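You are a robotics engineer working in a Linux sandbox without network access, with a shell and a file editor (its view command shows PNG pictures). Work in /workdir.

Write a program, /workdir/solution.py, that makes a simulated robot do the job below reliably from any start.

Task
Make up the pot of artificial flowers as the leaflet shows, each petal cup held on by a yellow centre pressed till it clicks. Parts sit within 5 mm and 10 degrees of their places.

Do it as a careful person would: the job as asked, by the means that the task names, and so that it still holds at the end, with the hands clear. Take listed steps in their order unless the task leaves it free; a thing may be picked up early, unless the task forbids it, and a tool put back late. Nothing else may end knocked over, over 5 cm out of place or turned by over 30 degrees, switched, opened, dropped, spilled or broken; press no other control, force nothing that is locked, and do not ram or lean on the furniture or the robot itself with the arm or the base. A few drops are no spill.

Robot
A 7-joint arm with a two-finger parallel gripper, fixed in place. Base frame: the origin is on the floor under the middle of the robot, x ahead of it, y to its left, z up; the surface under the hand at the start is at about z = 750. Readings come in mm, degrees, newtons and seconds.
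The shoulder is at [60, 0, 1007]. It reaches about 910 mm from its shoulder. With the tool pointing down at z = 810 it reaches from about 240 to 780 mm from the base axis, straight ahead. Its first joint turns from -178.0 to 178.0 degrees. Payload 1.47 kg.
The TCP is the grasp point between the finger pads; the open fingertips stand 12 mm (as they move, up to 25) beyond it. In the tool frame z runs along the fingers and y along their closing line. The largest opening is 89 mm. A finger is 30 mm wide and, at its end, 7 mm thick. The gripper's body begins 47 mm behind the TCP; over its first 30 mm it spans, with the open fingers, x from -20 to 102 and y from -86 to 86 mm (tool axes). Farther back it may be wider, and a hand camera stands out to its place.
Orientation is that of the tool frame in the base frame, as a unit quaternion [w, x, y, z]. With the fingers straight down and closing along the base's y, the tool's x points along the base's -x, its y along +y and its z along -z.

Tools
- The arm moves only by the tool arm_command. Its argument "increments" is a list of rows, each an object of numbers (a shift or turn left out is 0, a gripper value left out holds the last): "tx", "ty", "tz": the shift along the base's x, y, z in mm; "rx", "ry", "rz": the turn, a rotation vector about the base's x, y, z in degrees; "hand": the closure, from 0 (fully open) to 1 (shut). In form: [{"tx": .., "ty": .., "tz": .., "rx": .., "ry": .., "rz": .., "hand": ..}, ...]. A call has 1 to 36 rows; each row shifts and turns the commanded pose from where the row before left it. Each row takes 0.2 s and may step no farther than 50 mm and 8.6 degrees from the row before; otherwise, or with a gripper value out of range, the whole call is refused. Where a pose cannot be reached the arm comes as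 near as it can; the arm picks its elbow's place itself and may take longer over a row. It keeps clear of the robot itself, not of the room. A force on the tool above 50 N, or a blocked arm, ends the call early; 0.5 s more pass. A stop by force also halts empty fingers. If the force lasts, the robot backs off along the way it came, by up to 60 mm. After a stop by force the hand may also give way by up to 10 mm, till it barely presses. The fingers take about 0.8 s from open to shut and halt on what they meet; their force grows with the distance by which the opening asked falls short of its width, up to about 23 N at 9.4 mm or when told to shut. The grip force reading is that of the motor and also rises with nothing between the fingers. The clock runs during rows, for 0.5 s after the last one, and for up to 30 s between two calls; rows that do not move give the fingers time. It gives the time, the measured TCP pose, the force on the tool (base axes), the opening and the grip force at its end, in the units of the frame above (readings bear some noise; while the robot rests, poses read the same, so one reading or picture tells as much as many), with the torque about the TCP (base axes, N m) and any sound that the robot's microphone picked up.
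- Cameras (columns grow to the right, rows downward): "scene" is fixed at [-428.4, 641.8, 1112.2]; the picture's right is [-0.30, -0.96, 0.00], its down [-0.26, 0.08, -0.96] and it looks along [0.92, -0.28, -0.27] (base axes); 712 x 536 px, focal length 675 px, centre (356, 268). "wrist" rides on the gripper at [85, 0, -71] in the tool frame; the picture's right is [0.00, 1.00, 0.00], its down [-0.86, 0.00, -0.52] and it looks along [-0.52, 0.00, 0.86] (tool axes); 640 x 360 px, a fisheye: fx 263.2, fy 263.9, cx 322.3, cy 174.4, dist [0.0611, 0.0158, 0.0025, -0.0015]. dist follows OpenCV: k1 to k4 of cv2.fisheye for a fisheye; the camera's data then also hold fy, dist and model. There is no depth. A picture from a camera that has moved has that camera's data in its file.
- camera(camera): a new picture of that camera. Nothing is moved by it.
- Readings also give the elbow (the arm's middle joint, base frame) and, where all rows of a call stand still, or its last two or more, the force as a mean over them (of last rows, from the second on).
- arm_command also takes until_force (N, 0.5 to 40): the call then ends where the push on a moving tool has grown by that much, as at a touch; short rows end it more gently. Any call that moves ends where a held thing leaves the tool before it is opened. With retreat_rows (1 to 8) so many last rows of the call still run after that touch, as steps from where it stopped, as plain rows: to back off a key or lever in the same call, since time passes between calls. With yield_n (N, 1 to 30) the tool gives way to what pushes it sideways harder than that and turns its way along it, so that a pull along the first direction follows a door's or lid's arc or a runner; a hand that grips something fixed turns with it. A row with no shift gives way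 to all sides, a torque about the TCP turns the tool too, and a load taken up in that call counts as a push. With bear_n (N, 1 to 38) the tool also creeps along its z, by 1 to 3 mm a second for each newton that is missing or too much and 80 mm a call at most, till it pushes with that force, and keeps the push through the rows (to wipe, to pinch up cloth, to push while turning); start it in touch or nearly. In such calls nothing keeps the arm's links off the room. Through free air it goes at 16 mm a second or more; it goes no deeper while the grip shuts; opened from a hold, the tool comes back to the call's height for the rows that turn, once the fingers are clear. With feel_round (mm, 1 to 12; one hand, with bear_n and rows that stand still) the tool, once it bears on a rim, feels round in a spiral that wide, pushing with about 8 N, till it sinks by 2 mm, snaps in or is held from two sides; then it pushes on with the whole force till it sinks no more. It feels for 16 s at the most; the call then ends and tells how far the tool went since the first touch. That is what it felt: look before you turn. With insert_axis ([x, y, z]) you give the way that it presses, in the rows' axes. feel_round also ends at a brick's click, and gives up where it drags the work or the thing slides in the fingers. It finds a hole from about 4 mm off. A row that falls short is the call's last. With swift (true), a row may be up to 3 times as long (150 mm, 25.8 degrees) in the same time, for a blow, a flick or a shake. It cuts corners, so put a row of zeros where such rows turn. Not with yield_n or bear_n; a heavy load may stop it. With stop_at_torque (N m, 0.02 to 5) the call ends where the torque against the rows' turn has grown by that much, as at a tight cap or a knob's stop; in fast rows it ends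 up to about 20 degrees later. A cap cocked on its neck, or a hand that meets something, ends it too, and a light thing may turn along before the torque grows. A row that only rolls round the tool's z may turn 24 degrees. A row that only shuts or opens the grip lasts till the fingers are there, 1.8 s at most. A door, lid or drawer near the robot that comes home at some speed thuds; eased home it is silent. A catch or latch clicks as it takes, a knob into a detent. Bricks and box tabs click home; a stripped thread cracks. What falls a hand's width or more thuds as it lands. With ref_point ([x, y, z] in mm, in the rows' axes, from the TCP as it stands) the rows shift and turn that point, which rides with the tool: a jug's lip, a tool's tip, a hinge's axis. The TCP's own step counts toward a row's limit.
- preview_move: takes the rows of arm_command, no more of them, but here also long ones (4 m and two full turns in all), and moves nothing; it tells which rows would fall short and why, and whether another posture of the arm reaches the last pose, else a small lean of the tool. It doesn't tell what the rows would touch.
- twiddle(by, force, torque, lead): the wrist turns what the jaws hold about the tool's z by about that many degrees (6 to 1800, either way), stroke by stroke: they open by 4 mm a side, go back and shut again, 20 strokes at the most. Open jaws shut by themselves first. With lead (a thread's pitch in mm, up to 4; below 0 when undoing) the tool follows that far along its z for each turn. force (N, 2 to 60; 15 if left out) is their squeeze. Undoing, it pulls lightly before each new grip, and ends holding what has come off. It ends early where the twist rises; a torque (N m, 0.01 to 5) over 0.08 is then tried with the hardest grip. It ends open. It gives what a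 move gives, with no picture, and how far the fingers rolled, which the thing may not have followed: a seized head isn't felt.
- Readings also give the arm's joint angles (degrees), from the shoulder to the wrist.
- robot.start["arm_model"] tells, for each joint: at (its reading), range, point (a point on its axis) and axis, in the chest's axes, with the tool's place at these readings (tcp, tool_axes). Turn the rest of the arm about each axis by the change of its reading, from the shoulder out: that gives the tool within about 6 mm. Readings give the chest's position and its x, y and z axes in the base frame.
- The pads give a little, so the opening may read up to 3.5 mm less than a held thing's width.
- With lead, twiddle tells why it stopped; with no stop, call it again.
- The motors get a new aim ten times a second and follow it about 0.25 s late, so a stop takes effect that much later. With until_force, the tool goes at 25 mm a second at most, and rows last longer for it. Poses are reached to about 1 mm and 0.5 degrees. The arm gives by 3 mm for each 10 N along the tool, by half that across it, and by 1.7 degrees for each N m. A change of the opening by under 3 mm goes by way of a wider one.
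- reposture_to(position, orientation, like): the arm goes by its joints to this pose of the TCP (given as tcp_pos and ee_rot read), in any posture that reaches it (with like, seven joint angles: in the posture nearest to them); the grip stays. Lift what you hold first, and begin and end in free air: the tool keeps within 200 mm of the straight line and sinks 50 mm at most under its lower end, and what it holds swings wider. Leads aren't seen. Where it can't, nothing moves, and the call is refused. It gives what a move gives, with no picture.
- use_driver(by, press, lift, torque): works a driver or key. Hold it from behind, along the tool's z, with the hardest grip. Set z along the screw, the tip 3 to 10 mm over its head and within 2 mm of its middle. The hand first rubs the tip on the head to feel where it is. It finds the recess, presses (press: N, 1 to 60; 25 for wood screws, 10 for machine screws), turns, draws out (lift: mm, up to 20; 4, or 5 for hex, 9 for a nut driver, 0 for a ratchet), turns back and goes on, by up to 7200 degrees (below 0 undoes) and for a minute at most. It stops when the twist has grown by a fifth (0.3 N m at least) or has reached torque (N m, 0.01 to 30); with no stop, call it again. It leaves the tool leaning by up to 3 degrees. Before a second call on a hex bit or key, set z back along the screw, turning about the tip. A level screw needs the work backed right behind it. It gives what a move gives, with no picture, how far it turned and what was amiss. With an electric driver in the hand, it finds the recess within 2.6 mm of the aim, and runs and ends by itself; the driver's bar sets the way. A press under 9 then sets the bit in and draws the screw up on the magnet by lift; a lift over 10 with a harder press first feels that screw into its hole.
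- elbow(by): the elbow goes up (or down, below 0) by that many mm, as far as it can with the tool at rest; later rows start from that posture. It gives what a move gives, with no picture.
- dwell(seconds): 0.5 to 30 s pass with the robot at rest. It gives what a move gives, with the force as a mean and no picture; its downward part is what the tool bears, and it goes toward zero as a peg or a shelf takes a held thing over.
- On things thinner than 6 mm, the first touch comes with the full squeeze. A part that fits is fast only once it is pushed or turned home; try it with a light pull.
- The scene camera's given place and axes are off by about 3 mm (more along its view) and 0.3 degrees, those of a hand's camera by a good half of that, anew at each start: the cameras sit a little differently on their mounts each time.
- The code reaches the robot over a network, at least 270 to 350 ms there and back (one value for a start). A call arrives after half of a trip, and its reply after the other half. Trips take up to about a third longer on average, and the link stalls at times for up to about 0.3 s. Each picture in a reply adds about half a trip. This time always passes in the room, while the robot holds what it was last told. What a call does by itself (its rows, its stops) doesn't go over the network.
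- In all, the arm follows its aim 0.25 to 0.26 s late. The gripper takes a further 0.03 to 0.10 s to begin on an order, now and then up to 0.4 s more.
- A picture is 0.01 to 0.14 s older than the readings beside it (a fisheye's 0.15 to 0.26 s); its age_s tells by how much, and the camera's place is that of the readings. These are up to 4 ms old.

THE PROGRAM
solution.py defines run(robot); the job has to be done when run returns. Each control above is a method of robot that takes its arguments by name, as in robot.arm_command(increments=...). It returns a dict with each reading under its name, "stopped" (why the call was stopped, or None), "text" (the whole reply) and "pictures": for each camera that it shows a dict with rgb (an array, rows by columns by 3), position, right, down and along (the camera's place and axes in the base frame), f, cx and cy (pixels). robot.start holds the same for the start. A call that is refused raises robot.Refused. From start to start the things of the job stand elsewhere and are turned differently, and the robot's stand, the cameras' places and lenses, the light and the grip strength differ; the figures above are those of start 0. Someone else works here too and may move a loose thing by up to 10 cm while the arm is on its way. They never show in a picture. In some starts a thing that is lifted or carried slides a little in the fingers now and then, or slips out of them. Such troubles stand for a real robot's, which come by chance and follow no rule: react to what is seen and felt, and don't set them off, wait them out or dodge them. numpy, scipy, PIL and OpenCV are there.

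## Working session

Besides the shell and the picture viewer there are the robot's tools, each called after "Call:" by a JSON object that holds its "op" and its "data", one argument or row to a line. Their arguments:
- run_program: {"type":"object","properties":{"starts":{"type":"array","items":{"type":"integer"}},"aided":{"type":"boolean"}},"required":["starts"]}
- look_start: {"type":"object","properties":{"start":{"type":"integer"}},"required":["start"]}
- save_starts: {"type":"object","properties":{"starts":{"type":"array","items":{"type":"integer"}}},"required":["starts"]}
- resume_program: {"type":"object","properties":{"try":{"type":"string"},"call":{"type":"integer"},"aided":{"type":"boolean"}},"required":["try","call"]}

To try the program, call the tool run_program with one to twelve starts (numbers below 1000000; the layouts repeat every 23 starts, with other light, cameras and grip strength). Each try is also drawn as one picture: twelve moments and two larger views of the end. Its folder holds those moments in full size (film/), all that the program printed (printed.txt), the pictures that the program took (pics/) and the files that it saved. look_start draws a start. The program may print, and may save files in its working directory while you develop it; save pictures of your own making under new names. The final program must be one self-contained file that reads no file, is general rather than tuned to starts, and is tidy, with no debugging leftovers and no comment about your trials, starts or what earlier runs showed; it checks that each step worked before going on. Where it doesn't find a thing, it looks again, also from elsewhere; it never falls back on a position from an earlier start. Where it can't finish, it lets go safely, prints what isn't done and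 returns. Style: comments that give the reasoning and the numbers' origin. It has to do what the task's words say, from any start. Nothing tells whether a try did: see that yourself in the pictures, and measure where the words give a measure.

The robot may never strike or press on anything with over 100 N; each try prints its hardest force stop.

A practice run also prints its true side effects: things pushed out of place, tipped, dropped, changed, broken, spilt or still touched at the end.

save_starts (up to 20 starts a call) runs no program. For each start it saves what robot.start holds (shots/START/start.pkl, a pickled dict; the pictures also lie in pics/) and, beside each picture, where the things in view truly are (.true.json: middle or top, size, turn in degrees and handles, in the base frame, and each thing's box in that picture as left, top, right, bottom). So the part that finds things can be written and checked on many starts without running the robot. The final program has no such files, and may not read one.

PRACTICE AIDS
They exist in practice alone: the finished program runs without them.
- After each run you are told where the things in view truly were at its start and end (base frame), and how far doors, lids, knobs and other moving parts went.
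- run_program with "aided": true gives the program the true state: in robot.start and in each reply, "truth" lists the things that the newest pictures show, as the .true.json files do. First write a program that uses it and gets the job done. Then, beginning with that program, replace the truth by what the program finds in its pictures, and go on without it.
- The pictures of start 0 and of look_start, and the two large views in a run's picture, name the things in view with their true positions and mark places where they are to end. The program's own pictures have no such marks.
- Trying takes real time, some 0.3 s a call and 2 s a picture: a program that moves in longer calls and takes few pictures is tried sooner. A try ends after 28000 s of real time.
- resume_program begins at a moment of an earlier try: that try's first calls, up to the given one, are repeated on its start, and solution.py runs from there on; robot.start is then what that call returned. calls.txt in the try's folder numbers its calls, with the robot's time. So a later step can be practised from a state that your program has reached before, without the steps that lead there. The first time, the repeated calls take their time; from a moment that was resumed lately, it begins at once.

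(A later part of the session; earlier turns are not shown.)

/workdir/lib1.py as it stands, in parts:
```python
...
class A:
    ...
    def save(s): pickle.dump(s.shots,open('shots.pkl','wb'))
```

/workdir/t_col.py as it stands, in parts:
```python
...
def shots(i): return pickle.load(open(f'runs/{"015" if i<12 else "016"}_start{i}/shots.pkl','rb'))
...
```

View /workdir/v/a.png

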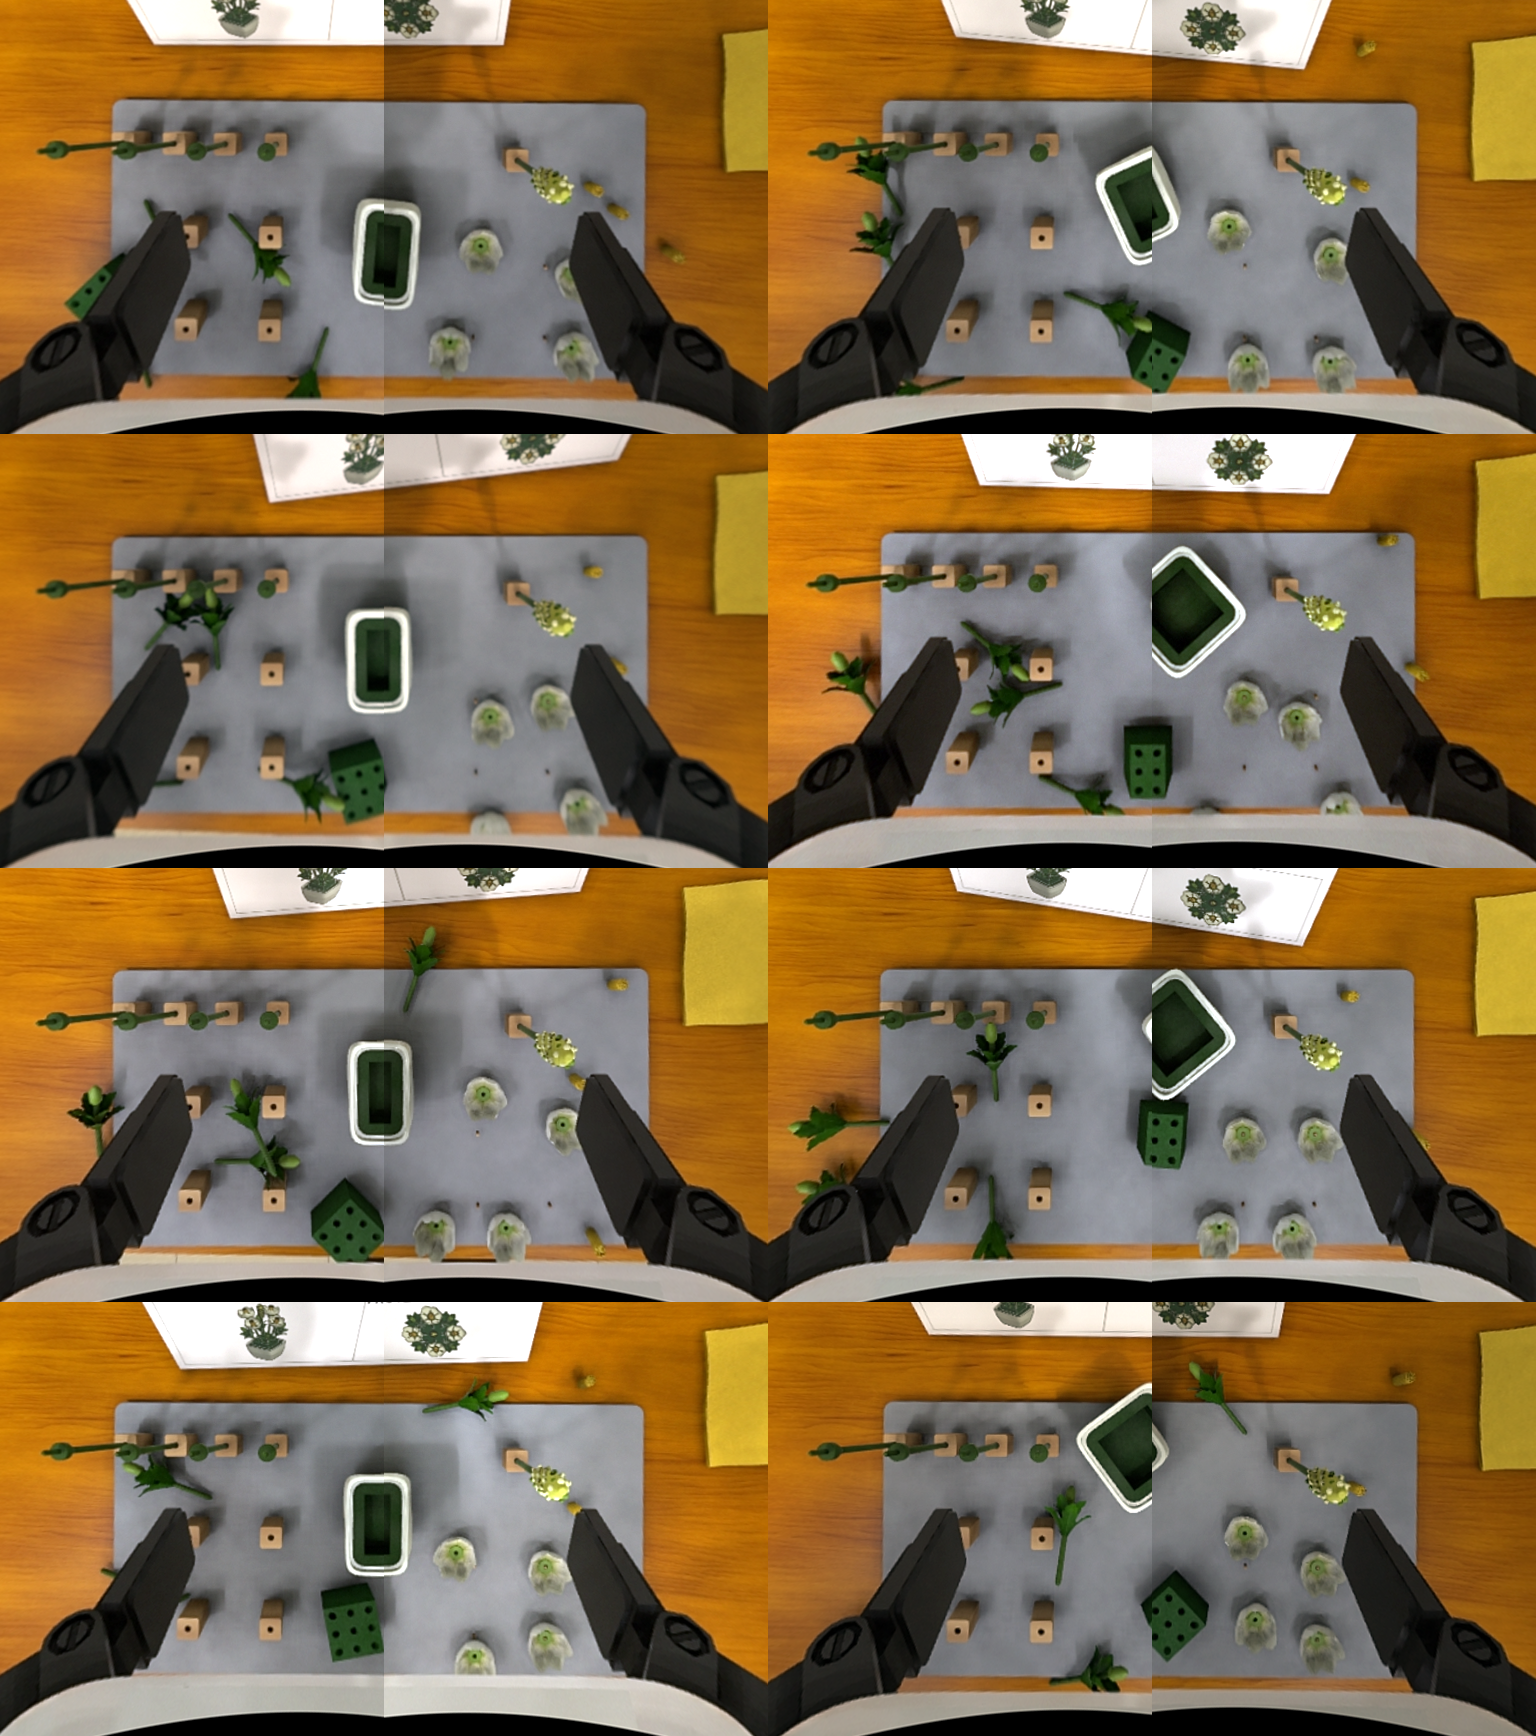

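```bash
cd /workdir && ls -la && cat src/a_geom.py && cat lib0.py && cat lib1.py && cat t_col.py tools_truth.py
```

```text
total 68
drwxr-xr-x  9 agent agent 4096 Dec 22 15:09 .
drwxr-xr-x 22 root  root  4096 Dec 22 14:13 ..
drwxr-xr-x  2 agent agent 4096 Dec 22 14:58 __pycache__
-rw-r--r--  1 agent agent 3224 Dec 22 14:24 lib0.py
-rw-r--r--  1 agent agent 3092 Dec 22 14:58 lib1.py
drwxr-xr-x  2 agent agent 4096 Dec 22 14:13 pics
drwxr-xr-x 38 agent agent 4096 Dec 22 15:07 runs
drwxr-xr-x 25 agent agent 4096 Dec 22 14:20 shots
-rw-r--r--  1 agent agent  747 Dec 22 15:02 solution.py
drwxr-xr-x  2 agent agent 4096 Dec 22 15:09 src
drwxr-xr-x  3 agent agent 4096 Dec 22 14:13 start0
-rw-r--r--  1 agent agent  176 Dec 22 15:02 t1.py
-rw-r--r--  1 agent agent  795 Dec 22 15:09 t_col.py
-rw-r--r--  1 agent agent  930 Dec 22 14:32 t_fk.py
-rw-r--r--  1 agent agent  779 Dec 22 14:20 tools_truth.py
drwxr-xr-x  2 agent agent 4096 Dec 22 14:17 v
"""Makes up the pot of artificial flowers in the order of the leaflet.

The leaflet's steps: the stem block into the pot, four leaf sprigs into the corner holes, four flower stems into the
edge holes, a petal cup on each stem, a yellow centre on each cup, and the bud spike into the middle hole.

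Every part goes the same way: find it from above, fit its outline in close pictures, choose a grasp that is clear both
where it lies and where it goes, measure it again in the fingers, push it home by feel, let go and look at the result.
Lengths are in mm, angles in degrees, forces in N.
"""
import cv2
import numpy as np
from scipy import ndimage
from scipy.spatial.transform import Rotation

cv2.setNumThreads(1)

# ---------------------------------------------------------------------------------------------------------- geometry

UP = np.array([0.0, 0.0, 1.0])
EAST = np.array([1.0, 0.0, 0.0])


def unit(v):
    v = np.asarray(v, float)
    return v / (np.linalg.norm(v, axis=-1, keepdims=True) + 1e-12)


def length(v):
    return np.linalg.norm(v, axis=-1)


def sin(deg):
    return np.sin(np.radians(deg))


def cos(deg):
    return np.cos(np.radians(deg))


def wrap(deg, period=360.0):
    return (deg + period / 2) % period - period / 2


def heading(deg):
    """The level unit vector(s) at that angle from the base's x."""
    deg = np.asarray(deg, float)
    return np.stack([cos(deg), sin(deg), 0 * deg], -1)


def bearing(v):
    return np.degrees(np.arctan2(v[..., 1], v[..., 0]))


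def angle(a, b):
    return np.degrees(np.arccos(np.clip(np.sum(unit(a) * unit(b), -1), -1, 1)))


def leaning(tilt, toward):
    """The unit vector that leans from upright by `tilt` toward the bearing `toward`."""
    tilt = np.asarray(tilt, float)[..., None]
    return UP * cos(tilt) + heading(toward) * sin(tilt)


def turn(vector):
    """Rotation matrix of a rotation vector."""
    return Rotation.from_rotvec(np.radians(vector)).as_matrix()


def turn_vector(matrix):
    return np.degrees(Rotation.from_matrix(matrix).as_rotvec())


def swing(a, b):
    """The smallest rotation that takes direction a to direction b."""
    return turn(unit(np.cross(a, b)) * angle(a, b))


def frame(z, x=None):
    """Axes (as columns) with that z, and x as near to the given one as may be."""
    z = unit(z)
    if x is None:
        x = np.where(np.abs(z[..., :1]) < 0.9, EAST, UP)
    x = unit(x - z * np.sum(x * z, -1, keepdims=True))
    z = np.broadcast_to(z, x.shape)
    return np.stack([x, np.cross(z, x), z], -1)


class Pose:
    """A place and axes. A round part's pose has its origin at the foot and z along it; `a * b` chains poses."""

    def __init__(self, p, R=None):
        self.p = np.array(p, float)
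        self.R = np.eye(3) if R is None else np.array(R, float)

    def __mul__(self, other):
        return Pose(self.p + self.R @ other.p, self.R @ other.R)

    def inverse(self):
        return Pose(-self.R.T @ self.p, self.R.T)

    def to_world(self, points):
        return np.asarray(points, float) @ self.R.T + self.p

    def to_local(self, points):
        return (np.asarray(points, float) - self.p) @ self.R

    def moved(self, shift):
        return Pose(self.p + shift, self.R)

    def along(self, s):
        return self.p + self.z * s

    @property
    def z(self):
        return self.R[:, 2]

    @property
    def yaw(self):
        return bearing(self.R[:, 0])


def flat_pose(p, yaw):
    return Pose(p, turn(UP * yaw))


def ramp(value, zero, one):
    """0 at `zero`, 1 at `one`, straight between and level beyond."""
    return np.clip((value - zero) / (one - zero), 0, 1)
import numpy as np, cv2, pickle
from scipy.spatial.transform import Rotation as Rot
def Rq(q): return Rot.from_quat([q[1],q[2],q[3],q[0]]).as_matrix()
def rv(v): return Rot.from_rotvec(np.radians(v)).as_matrix()
DOWN=np.diag([-1.,1,-1])
class Arm:
    def __init__(s,robot):
        s.r=robot; s.take(robot.start); s.shots=[]
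    def take(s,o):
        s.o=o; s.p=np.array(o['tcp_pos'],float); s.R=Rq(o['ee_rot']); return o
    def rows(s,p,R,step=40,turn=8,hand=None):
        d=np.array(p)-s.p; w=np.degrees(Rot.from_matrix(R@s.R.T).as_rotvec())
        n=int(max(1,np.ceil(np.linalg.norm(d)/step),np.ceil(np.linalg.norm(w)/turn)))
        row=dict(zip(('tx','ty','tz','rx','ry','rz'),map(float,np.r_[d,w]/n)))
        if hand is not None: row['hand']=hand
        return [dict(row) for _ in range(n)]
    def go(s,p,R=None,step=40,turn=8,hand=None,**k):
        R=s.R if R is None else R
        rows=s.rows(p,R,step,turn,hand)
        while rows:
            o=s.take(s.r.arm_command(increments=rows[:36],**k)); rows=rows[36:]
            if o['stopped']: print('STOP',o['stopped']); break
        return o
    def shot(s,cam='wrist'):
        o=s.r.camera(camera=cam); P=dict(o['pictures'][cam]); P['tcp']=s.p.copy(); P['R']=s.R.copy(); P['truth']=o.get('truth'); s.shots.append(P); return P
    def save(s): pickle.dump(s.shots,open('shots.pkl','wb'))
def project(P,X):
    X=np.asarray(X,float)-P['position']
    x,y,z=X@P['right'],X@P['down'],X@P['along']
    if 'dist' not in P: return np.stack([P['cx']+P['f']*x/z,P['cy']+P['f']*y/z],-1)
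    r=np.hypot(x,y)+1e-9; t=np.arctan2(r,z); k=P['dist']; t2=t*t
    d=t*(1+t2*(k[0]+t2*(k[1]+t2*(k[2]+t2*k[3]))))/r
    return np.stack([P['cx']+P['f']*x*d,P['cy']+P['fy']*y*d],-1)
def rays(P,uv):
    uv=np.asarray(uv,float); x=(uv[...,0]-P['cx'])/P['f']; y=(uv[...,1]-P['cy'])/P.get('fy',P['f'])
    if 'dist' in P:
        d=np.hypot(x,y)+1e-9; t=d.copy(); k=P['dist']
        for _ in range(8):
            t2=t*t; t=d/(1+t2*(k[0]+t2*(k[1]+t2*(k[2]+t2*k[3]))))
        x,y,z=x/d*np.sin(t),y/d*np.sin(t),np.cos(t)
    else: z=np.ones_like(x)
    r=x[...,None]*P['right']+y[...,None]*P['down']+z[...,None]*P['along']
    return r/np.linalg.norm(r,axis=-1,keepdims=True)
def onz(P,uv,z):
    r=rays(P,uv); return P['position']+r*((z-P['position'][2])/r[...,2])[...,None]
def plane(P,o,ex,ey,half,res,interp=cv2.INTER_CUBIC):
    hx,hy=(half,half) if np.isscalar(half) else half
    a=np.arange(-hx,hx+1e-6,res); b=np.arange(-hy,hy+1e-6,res); A,B=np.meshgrid(a,b)
    uv=project(P,np.array(o,float)+A[...,None]*np.array(ex,float)+B[...,None]*np.array(ey,float)).astype(np.float32)
    return cv2.remap(P['rgb'],uv[...,0],uv[...,1],interp)
def facing(P,o,half,res,up=(0,0,1)):
    n=np.array(o,float)-P['position']; n/=np.linalg.norm(n)
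    ex=np.cross(n,up); ex/=np.linalg.norm(ex); ey=np.cross(n,ex)
    return plane(P,o,ex,ey,half,res)
def save(name,rgb): cv2.imwrite(name,np.ascontiguousarray(rgb[:,:,::-1]))
CAM=np.array([85.,0,-71]); CAMAX=np.array([-.5168,0,.8561])
def view(target,dist,yaw,pitch):
    """pitch: camera axis from straight down toward heading yaw"""
    R=rv([0,0,yaw])@rv([0,-(pitch-31.1),0])@DOWN
    return np.array(target,float)-R@CAMAX*dist-R@CAM,R
from lib0 import *
def quat(R): q=Rot.from_matrix(R).as_quat(); return [float(q[3]),*map(float,q[:3])]
def unit(v): v=np.array(v,float); return v/np.linalg.norm(v)
def logR(R): return np.degrees(Rot.from_matrix(R).as_rotvec())
def frame(z,x):
    z=unit(z); x=np.array(x,float); x=unit(x-z*(x@z)); return np.c_[x,np.cross(z,x),z]
def hd(a): return np.array([np.cos(np.radians(a)),np.sin(np.radians(a)),0])
UP=np.array([0,0,1.])
def tip(w): return 12+np.sqrt(55**2-(35.465-(88.9-w)/2)**2)-42.04
def hand(w): return float(np.clip(1-w/88.9,0,1))
KEYS=('tx','ty','tz','rx','ry','rz')
class A:
    def __init__(s,robot):
        s.r=robot; s.shots=[]; s.take(robot.start); s.sync()
    def sync(s): s.cp=s.p.copy(); s.cR=s.R.copy()
    def take(s,o):
        s.o=o; s.p=np.array(o['tcp_pos'],float); s.R=Rq(o['ee_rot']); s.F=np.array(o['wrist_force']); s.w=o['width']; s.q=o['joint angles']
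        ex=[l for l in o['text'].split('\n') if not l.startswith(('clock','tcp_pos','ee_rot','wrist_force','moment','width','grasp_force','joint','elbow','chest','mean force'))]
        if ex: print('   >>',ex)
        return o
    def log(s,t=''): print(t,'t=%.0f'%s.o['clock'],s.p,'err',(s.p-s.cp).round(1),'F',s.F,'M',s.o['moment'],'w',s.w,s.o['grasp_force'])
    def go(s,p,R=None,step=30,turn=8,w=None,still=0,**k):
        R=s.cR if R is None else R; p=np.array(p,float)
        d=p-s.cp; r=logR(R@s.cR.T)
        n=int(max(1,np.ceil(np.linalg.norm(d)/step),np.ceil(np.linalg.norm(r)/turn)))
        row=dict(zip(KEYS,map(float,np.r_[d,r]/n)))
        if w is not None: row['hand']=hand(w)
        rows=[row]*n+[{'tx':0}]*still
        while rows:
            o=s.take(s.r.arm_command(increments=rows[:36],**k)); rows=rows[36:]
            if o['stopped']: s.sync(); return o
        s.cp,s.cR=p,R
        if 'bear_n' in k or 'yield_n' in k: s.sync()
        return o
    def fine(s,p,R=None,tol=.35,**k):
        R=s.cR if R is None else R; p=np.array(p,float)
        s.go(p,R,still=2,**k)
        for i in range(4):
            e=p-s.p
            if np.linalg.norm(e)<tol: break
            s.go(s.cp+e*(.7 if i else .0)+ (0 if i else np.array([0,0,0.01])),still=2)
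    def grip(s,w):
        s.take(s.r.arm_command(increments=[{'hand':hand(w)}])); s.log('grip')
    def rep(s,p,R):
        az=np.degrees(np.arctan2(p[1],p[0]-60)); yaw=np.degrees(np.arctan2(R[1,0],R[0,0]))
        j7=(az-yaw+180)%360-180
        s.take(s.r.reposture_to(position=list(map(float,p)),orientation=quat(R),like=[az,0,0,100,0,70,j7])); s.cp=np.array(p,float); s.cR=R
    def shot(s,cam='wrist'):
        o=s.r.camera(camera=cam); P=dict(o['pictures'][cam]); P['tcp']=s.p.copy(); P['R']=s.R.copy(); P['w']=s.w; P['truth']=o.get('truth'); s.shots.append(P); s.save(); return P
    def tr(s,name,near=None):
        T=[t for t in s.shots[-1]['truth'] if t['name']==name]
        if near is not None: T=sorted(T,key=lambda t:np.linalg.norm(np.array(t['centre'])-near))[:1]
        print('   truth',name,[(t['centre'],t['yaw'],t['tilt']) for t in T]); return T
    def save(s): pickle.dump(s.shots,open('shots.pkl','wb'))
from lib1 import *
from tools_truth import truth
def shots(i): return pickle.load(open(f'runs/{"015" if i<12 else "016"}_start{i}/shots.pkl','rb'))
if __name__=='__main__':
  ims=[]
  for i in (0,3,9,11,13,17,20,21):
    S=shots(i);T=truth(i); b=[t for t in T if t['name']=='bud spike'][0]
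    yaw=b['yaw']+90; v=hd(yaw); u=hd(yaw+90); c=np.array(b['centre'])+u*156-v*104; c[2]=758
    P=S[6]; m=np.median(plane(P,c,u,v,(250,120),4).reshape(-1,3),0)
    print(i,[np.median(plane(P,c,u,v,(250,120),4).reshape(-1,3),0) for P in (S[2],S[3],S[6],S[7])])
    L=plane(S[6],c+u*230+v*30,-u,-v,(230,260),1.2); R=plane(S[7],c-u*230+v*30,-u,-v,(230,260),1.2)
    ims.append(np.clip(np.hstack([L,R])/m*120,0,255).astype(np.uint8))
  save('v/a.png',np.vstack([np.hstack(ims[k:k+2]) for k in range(0,8,2)]))
import json,pickle,numpy as np
def truth(i):
    T=[]
    for c in ('scene','wrist'):
        for t in json.load(open(f'shots/{i}/pics/000_{c}.true.json'))['things']:
            if not any(u['name']==t['name'] and u['centre']==t['centre'] for u in T): T.append(t)
    return T
if __name__=='__main__':
  for i in range(23):
    T=truth(i); d=pickle.load(open(f'shots/{i}/start.pkl','rb'))
    print(i,'tcp',d['tcp_pos'],d['ee_rot'],'cam',d['pictures']['scene']['position'], 'J7',d['joint angles'] if 'joint angles' in d else d['arm_model']['at'][6])
    for n in ['square pot','stem block','bud spike','flower stem','leaf sprig','petal cup','flower centre']:
        print('   ',n[:9],' '.join('(%d,%d,%d y%d t%d)'%(*t['centre'],t['yaw'],t['tilt']) for t in T if t['name']==n))
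```

View /workdir/start0/pics/000_scene.png

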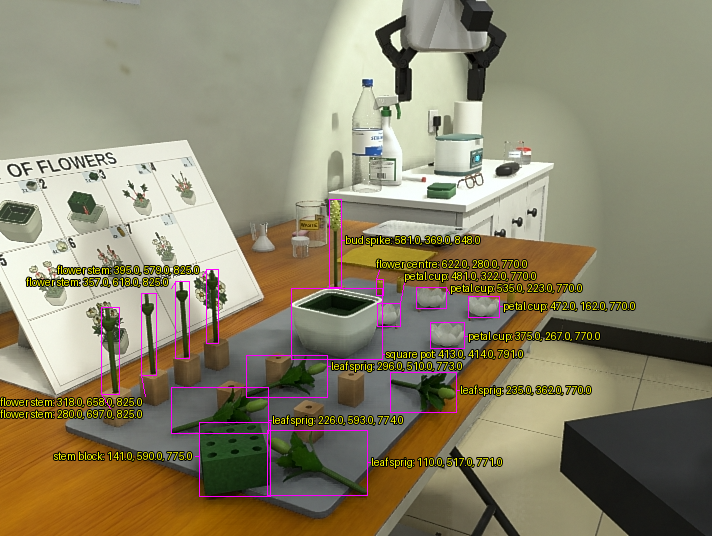

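```bash
cd /workdir && cat solution.py && python tools_truth.py | head -60 && python -c "
from t_col import *
S=shots(3)
print(S[0].keys(), S[0]['age_s'] if 'age_s' in S[0] else None)
ims=[s['rgb'] for s in S]
save('v/a.png',np.vstack([np.hstack(ims[k:k+3]) for k in range(0,9,3)]))
"
```

```text
import sys; sys.path.insert(0,'/workdir')
from lib1 import *
def run(robot):
    a=A(robot)
    T=robot.start['truth']
    T=T if isinstance(T,list) else sum(T.values(),[])
    def pose(c,h,yaw,tilt=24):
        R=frame(-UP*np.cos(np.radians(tilt))+hd(yaw)*np.sin(np.radians(tilt)),hd(yaw))
        return np.array([c[0],c[1],h])-R@CAM,R
    a.go([a.p[0],a.p[1],1120]); a.rep(*pose(hd(25)*560,1210,25)); robot.dwell(seconds=.5); P=a.shot()
    b=[t for t in P['truth']+T if t['name']=='bud spike'][0]
    yaw=b['yaw']+90; v=hd(yaw); u=hd(yaw+90); c=np.array(b['centre'])+u*156-v*104
    for du,dv in ((-300,-50),(-100,-50),(100,-50),(300,-50),(300,140),(100,140),(-100,140),(-300,140)):
        a.go(*pose(c+u*du+v*dv,1085,yaw),still=3); a.shot()
0 tcp [387.3, 283.0, 1101.0] [0.0, 0.0, 1.0, 0.0] cam [-428.4  641.8 1112.2] J7 [40.6, -8.6, 0.2, 104.3, 0.0, 84.3, -139.2]
    square po (413,414,791 y-50 t0)
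    stem bloc (141,590,775 y-91 t0)
    bud spike (581,369,848 y-45 t0)
    flower st (395,579,825 y-45 t0) (357,618,825 y-45 t0) (318,658,825 y-45 t0) (280,697,825 y-45 t0)
    leaf spri (296,510,773 y169 t76) (110,517,771 y-25 t73) (235,362,770 y-82 t79) (226,593,774 y7 t75)
    petal cup (481,322,770 y14 t0) (535,223,770 y122 t0) (375,267,770 y100 t0) (472,162,770 y-99 t0)
    flower ce (622,280,770 y-121 t0)
1 tcp [374.2, -272.4, 1116.1] [0.0, 0.0, 1.0, 0.0] cam [  85.3  836.9 1099.5] J7 [-35.3, -11.5, -4.9, 104.6, -1.0, 86.8, 140.0]
    square po (485,-19,791 y118 t0)
    stem bloc (331,-17,775 y-91 t0)
    bud spike (522,-181,848 y-91 t0)
    flower st (543,98,825 y-91 t0) (544,153,825 y-91 t0) (545,208,825 y-91 t0) (546,263,825 y-91 t0)
    leaf spri (286,97,770 y135 t70) (518,185,789 y59 t55) (398,327,768 y-12 t82) (258,206,768 y110 t82)
    petal cup (416,-143,770 y-146 t0) (444,-247,770 y57 t0) (272,-92,770 y126 t0) (325,-249,770 y42 t0)
    flower ce (518,-298,770 y-111 t0)
2 tcp [251.1, 255.1, 1045.7] [0.0, 0.0, 1.0, 0.0] cam [  55.3  747.5 1151.6] J7 [52.9, -31.5, 0.2, 132.9, 0.1, 78.6, -126.9]
    square po (502,-9,791 y-89 t0)
    stem bloc (367,-11,775 y-89 t0)
    bud spike (564,-168,848 y-89 t0)
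    flower st (575,112,825 y-89 t0) (574,167,825 y-89 t0) (573,222,825 y-89 t0) (572,277,825 y-89 t0)
    leaf spri (420,78,773 y52 t76) (568,-55,773 y-26 t76) (506,322,768 y140 t81) (389,234,773 y53 t76)
    petal cup (433,-125,770 y-89 t0) (435,-210,770 y-89 t0) (289,-82,766 y14 t37) (333,-178,770 y153 t0)
    flower ce (639,-274,762 y-8 t0)
3 tcp [391.8, 0.5, 1067.1] [0.0, 0.0, 1.0, 0.0] cam [  -65.6 -1057.1  1146.1] J7 [81.9, -59.1, -47.5, 123.6, -40.2, 101.4, -136.9]
    square po (541,41,791 y-65 t0)
    stem bloc (355,17,775 y-118 t0)
    bud spike (580,-129,848 y-89 t0)
    flower st (592,151,825 y-89 t0) (591,206,825 y-89 t0) (591,261,825 y-89 t0) (590,316,825 y-89 t0)
    leaf spri (465,335,772 y90 t76) (301,300,767 y-167 t73) (403,81,773 y-25 t76) (550,338,777 y110 t70)
    petal cup (497,-66,770 y-82 t0) (465,-186,770 y-107 t0) (340,-91,770 y-113 t0) (340,-188,770 y-55 t0)
    flower ce (709,-224,762 y131 t0)
4 tcp [167.1, 391.0, 1112.4] [0.0, 0.0, 1.0, 0.0] cam [-366.5  652.9 1170.9] J7 [74.1, -13.5, 0.5, 107.2, 0.1, 86.3, -105.4]
    square po (441,406,791 y75 t0)
    stem bloc (313,307,775 y40 t0)
    bud spike (626,324,848 y-44 t0)
    flower st (434,528,825 y-44 t0) (394,566,825 y-46 t0) (354,604,825 y-44 t0) (315,642,825 y-44 t0)
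    leaf spri (189,524,774 y23 t67) (489,565,768 y-170 t82) (375,519,773 y-130 t76) (167,534,768 y-139 t81)
    petal cup (496,289,770 y-140 t0) (566,202,770 y-44 t0) (445,181,770 y-6 t2) (507,141,770 y-44 t0)
    flower ce (792,322,762 y77 t0)
5 tcp [401.4, 352.0, 1044.6] [0.0, 0.0, 1.0, 0.0] cam [-400.7  676.2 1292.6] J7 [44.4, 2.1, 1.5, 101.7, -0.1, 76.2, -134.1]
    square po (441,422,791 y-45 t0)
    stem bloc (323,344,775 y162 t0)
    bud spike (597,351,848 y-45 t0)
    flower st (410,560,825 y-45 t0) (372,599,825 y-45 t0) (333,639,825 y-45 t0) (294,678,825 y-45 t0)
    leaf spri (95,507,771 y-12 t77) (512,555,768 y-12 t82) (275,439,792 y114 t128) (235,592,773 y-57 t76)
    petal cup (503,326,770 y-30 t0) (549,263,770 y70 t0) (396,269,770 y132 t0) (448,135,770 y-138 t0)
    flower ce (742,346,762 y-68 t0)
6 tcp [426.2, 94.7, 1110.6] [0.0, 0.0, 1.0, 0.0] cam [ 403.6 -484.5 1170.3] J7 [87.2, -36.9, -49.9, 110.6, -27.5, 94.6, -138.7]
    square po (402,388,791 y-45 t0)
    stem bloc (264,312,775 y-166 t0)
    bud spike (558,318,848 y-45 t0)
    flower st (370,526,825 y-45 t0) (331,565,825 y-45 t0) (293,604,825 y-45 t0) (254,643,825 y-45 t0)
    leaf spri (535,446,768 y101 t82) (77,436,770 y-140 t70) (264,382,773 y-55 t75) (162,601,770 y-67 t79)
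    petal cup (446,272,770 y97 t1) (510,181,770 y162 t0) (309,174,764 y49 t24) (426,91,770 y158 t0)
    flower ce (682,194,756 y-135 t90)
7 tcp [419.9, -28.1, 1078.9] [0.0, 0.0, 1.0, 0.0] cam [ 118.3  930.5 1081.7] J7 [-78.3, -44.4, 49.3, 118.6, 32.1, 93.3, 143.5]
    square po (508,107,791 y-90 t0)
    stem bloc (336,138,775 y46 t0)
    bud spike (568,-53,848 y-90 t0)
dict_keys(['position', 'right', 'down', 'along', 'f', 'cx', 'cy', 'fy', 'dist', 'model', 'age_s', 'rgb', 'tcp', 'R', 'w', 'truth']) 0.201
```

View /workdir/v/a.png

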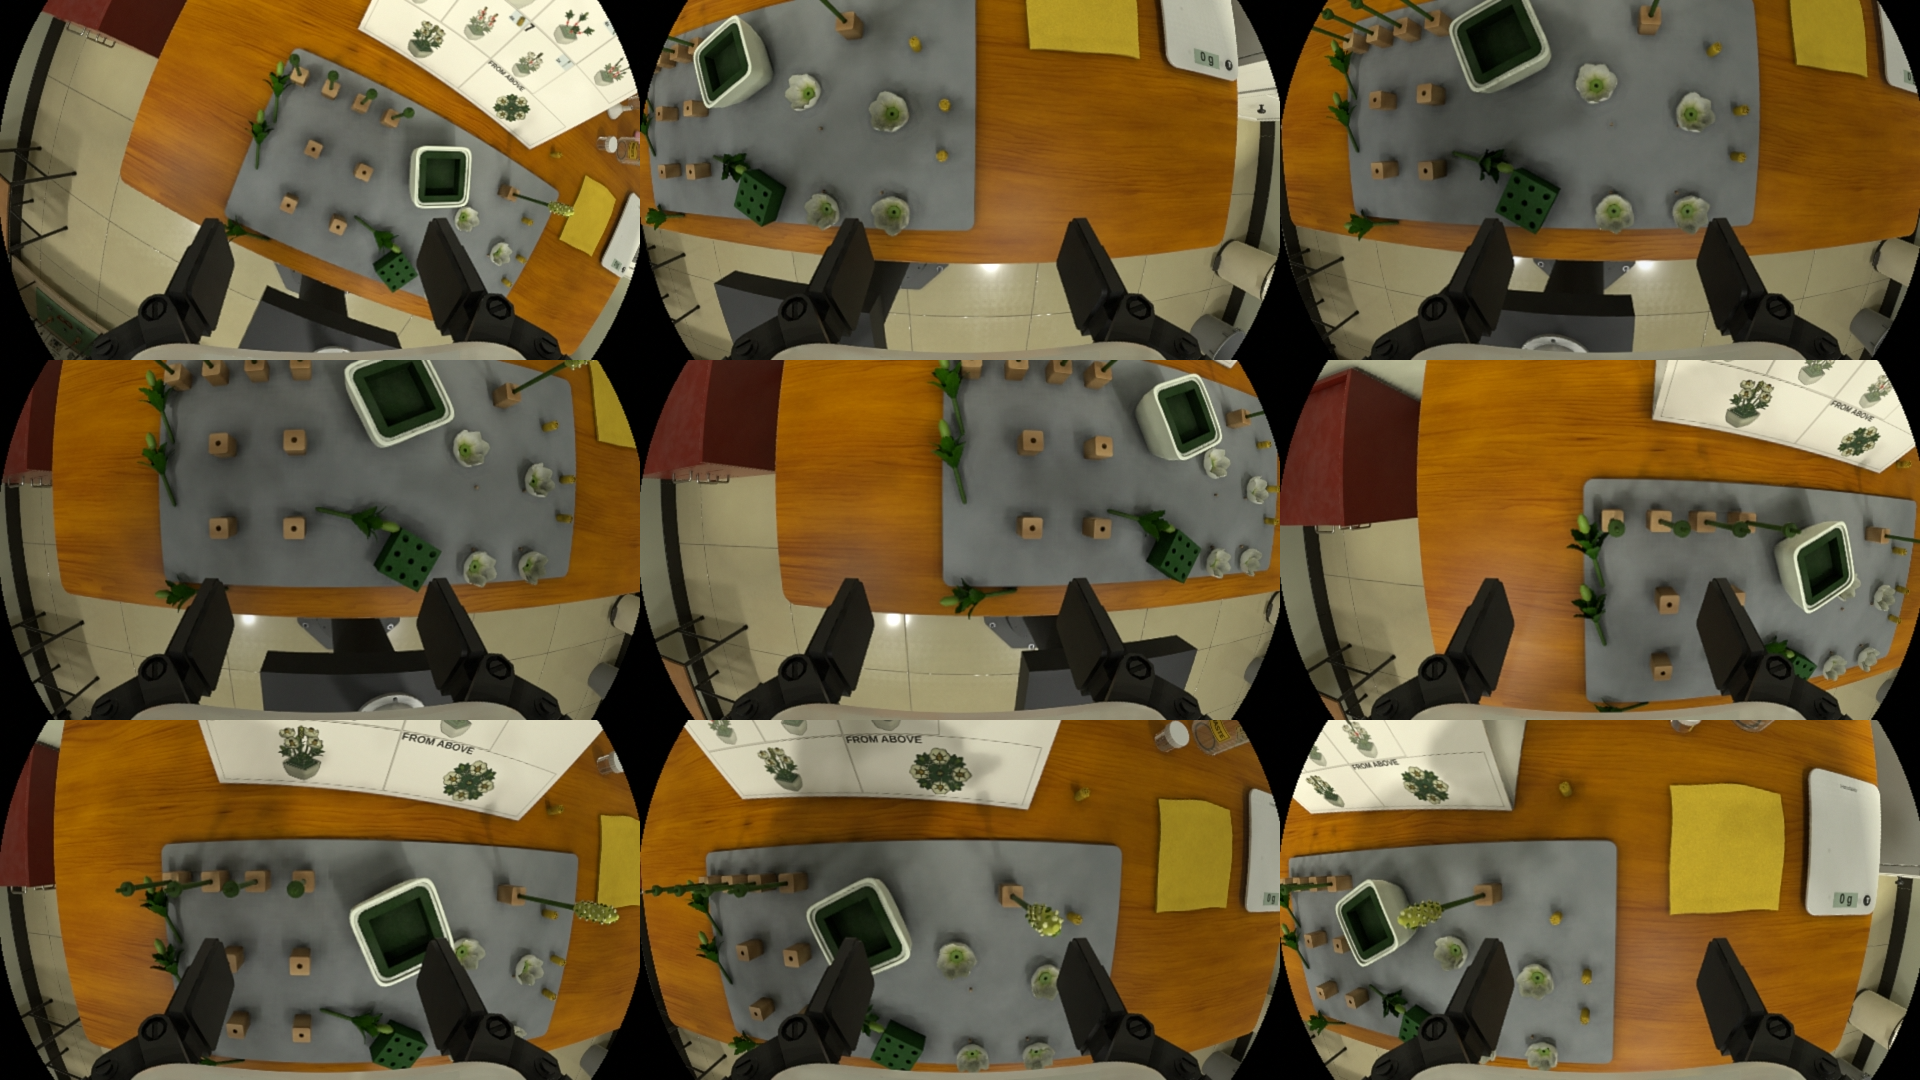

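```bash
cd /workdir && python -c "
from lib1 import *
S=pickle.load(open('runs/004_start7/shots.pkl','rb'))
ims=[S[k]['rgb'] for k in (6,9,13,16,19,21,22,24,26)]
save('v/a.png',np.vstack([np.hstack(ims[k:k+3]) for k in range(0,9,3)]))
ims=[]
for r in ('008','009','010','011','012'):
    S=pickle.load(open(f'runs/{r}_start7/shots.pkl','rb')); print(r,len(S),[round(s['w'],1) for s in S])
    ims+=[s['rgb'] for s in S]
ims=[cv2.resize(i,None,fx=.6,fy=.6,interpolation=cv2.INTER_AREA) for i in ims]
while len(ims)%5: ims.append(ims[0]*0)
save('v/b.png',np.vstack([np.hstack(ims[k:k+5]) for k in range(0,len(ims),5)]))
"
```

```text
008 9 [75.0, 58.0, 58.0, 58.0, 65.5, 29.6, 14.0, 14.0, 14.0]
009 4 [14.2, 14.2, 14.2, 29.4]
010 13 [69.7, 69.7, 69.7, 69.7, 69.7, 47.8, 47.8, 47.8, 47.8, 47.8, 62.5, 62.5, 62.5]
011 8 [29.9, 29.9, 12.3, 12.3, 12.3, 12.3, 12.3, 20.2]
012 12 [25.7, 26.1, 12.0, 11.7, 11.7, 11.7, 11.7, 11.7, 11.7, 11.7, 22.4, 22.4]Traceback (most recent call last):
  File "<string>", line 12, in <module>
    save('v/b.png',np.vstack([np.hstack(ims[k:k+5]) for k in range(0,len(ims),5)]))
                              ~~~~~~~~~^^^^^^^^^^^^
    return _nx.concatenate(arrs, 1, dtype=dtype, casting=casting)
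           ~~~~~~~~~~~~~~~^^^^^^^^^^^^^^^^^^^^^^^^^^^^^^^^^^^^^^^
ValueError: all the input array dimensions except for the concatenation axis must match exactly, but along dimension 0, the array at index 0 has size 216 and the array at index 3 has size 322
```

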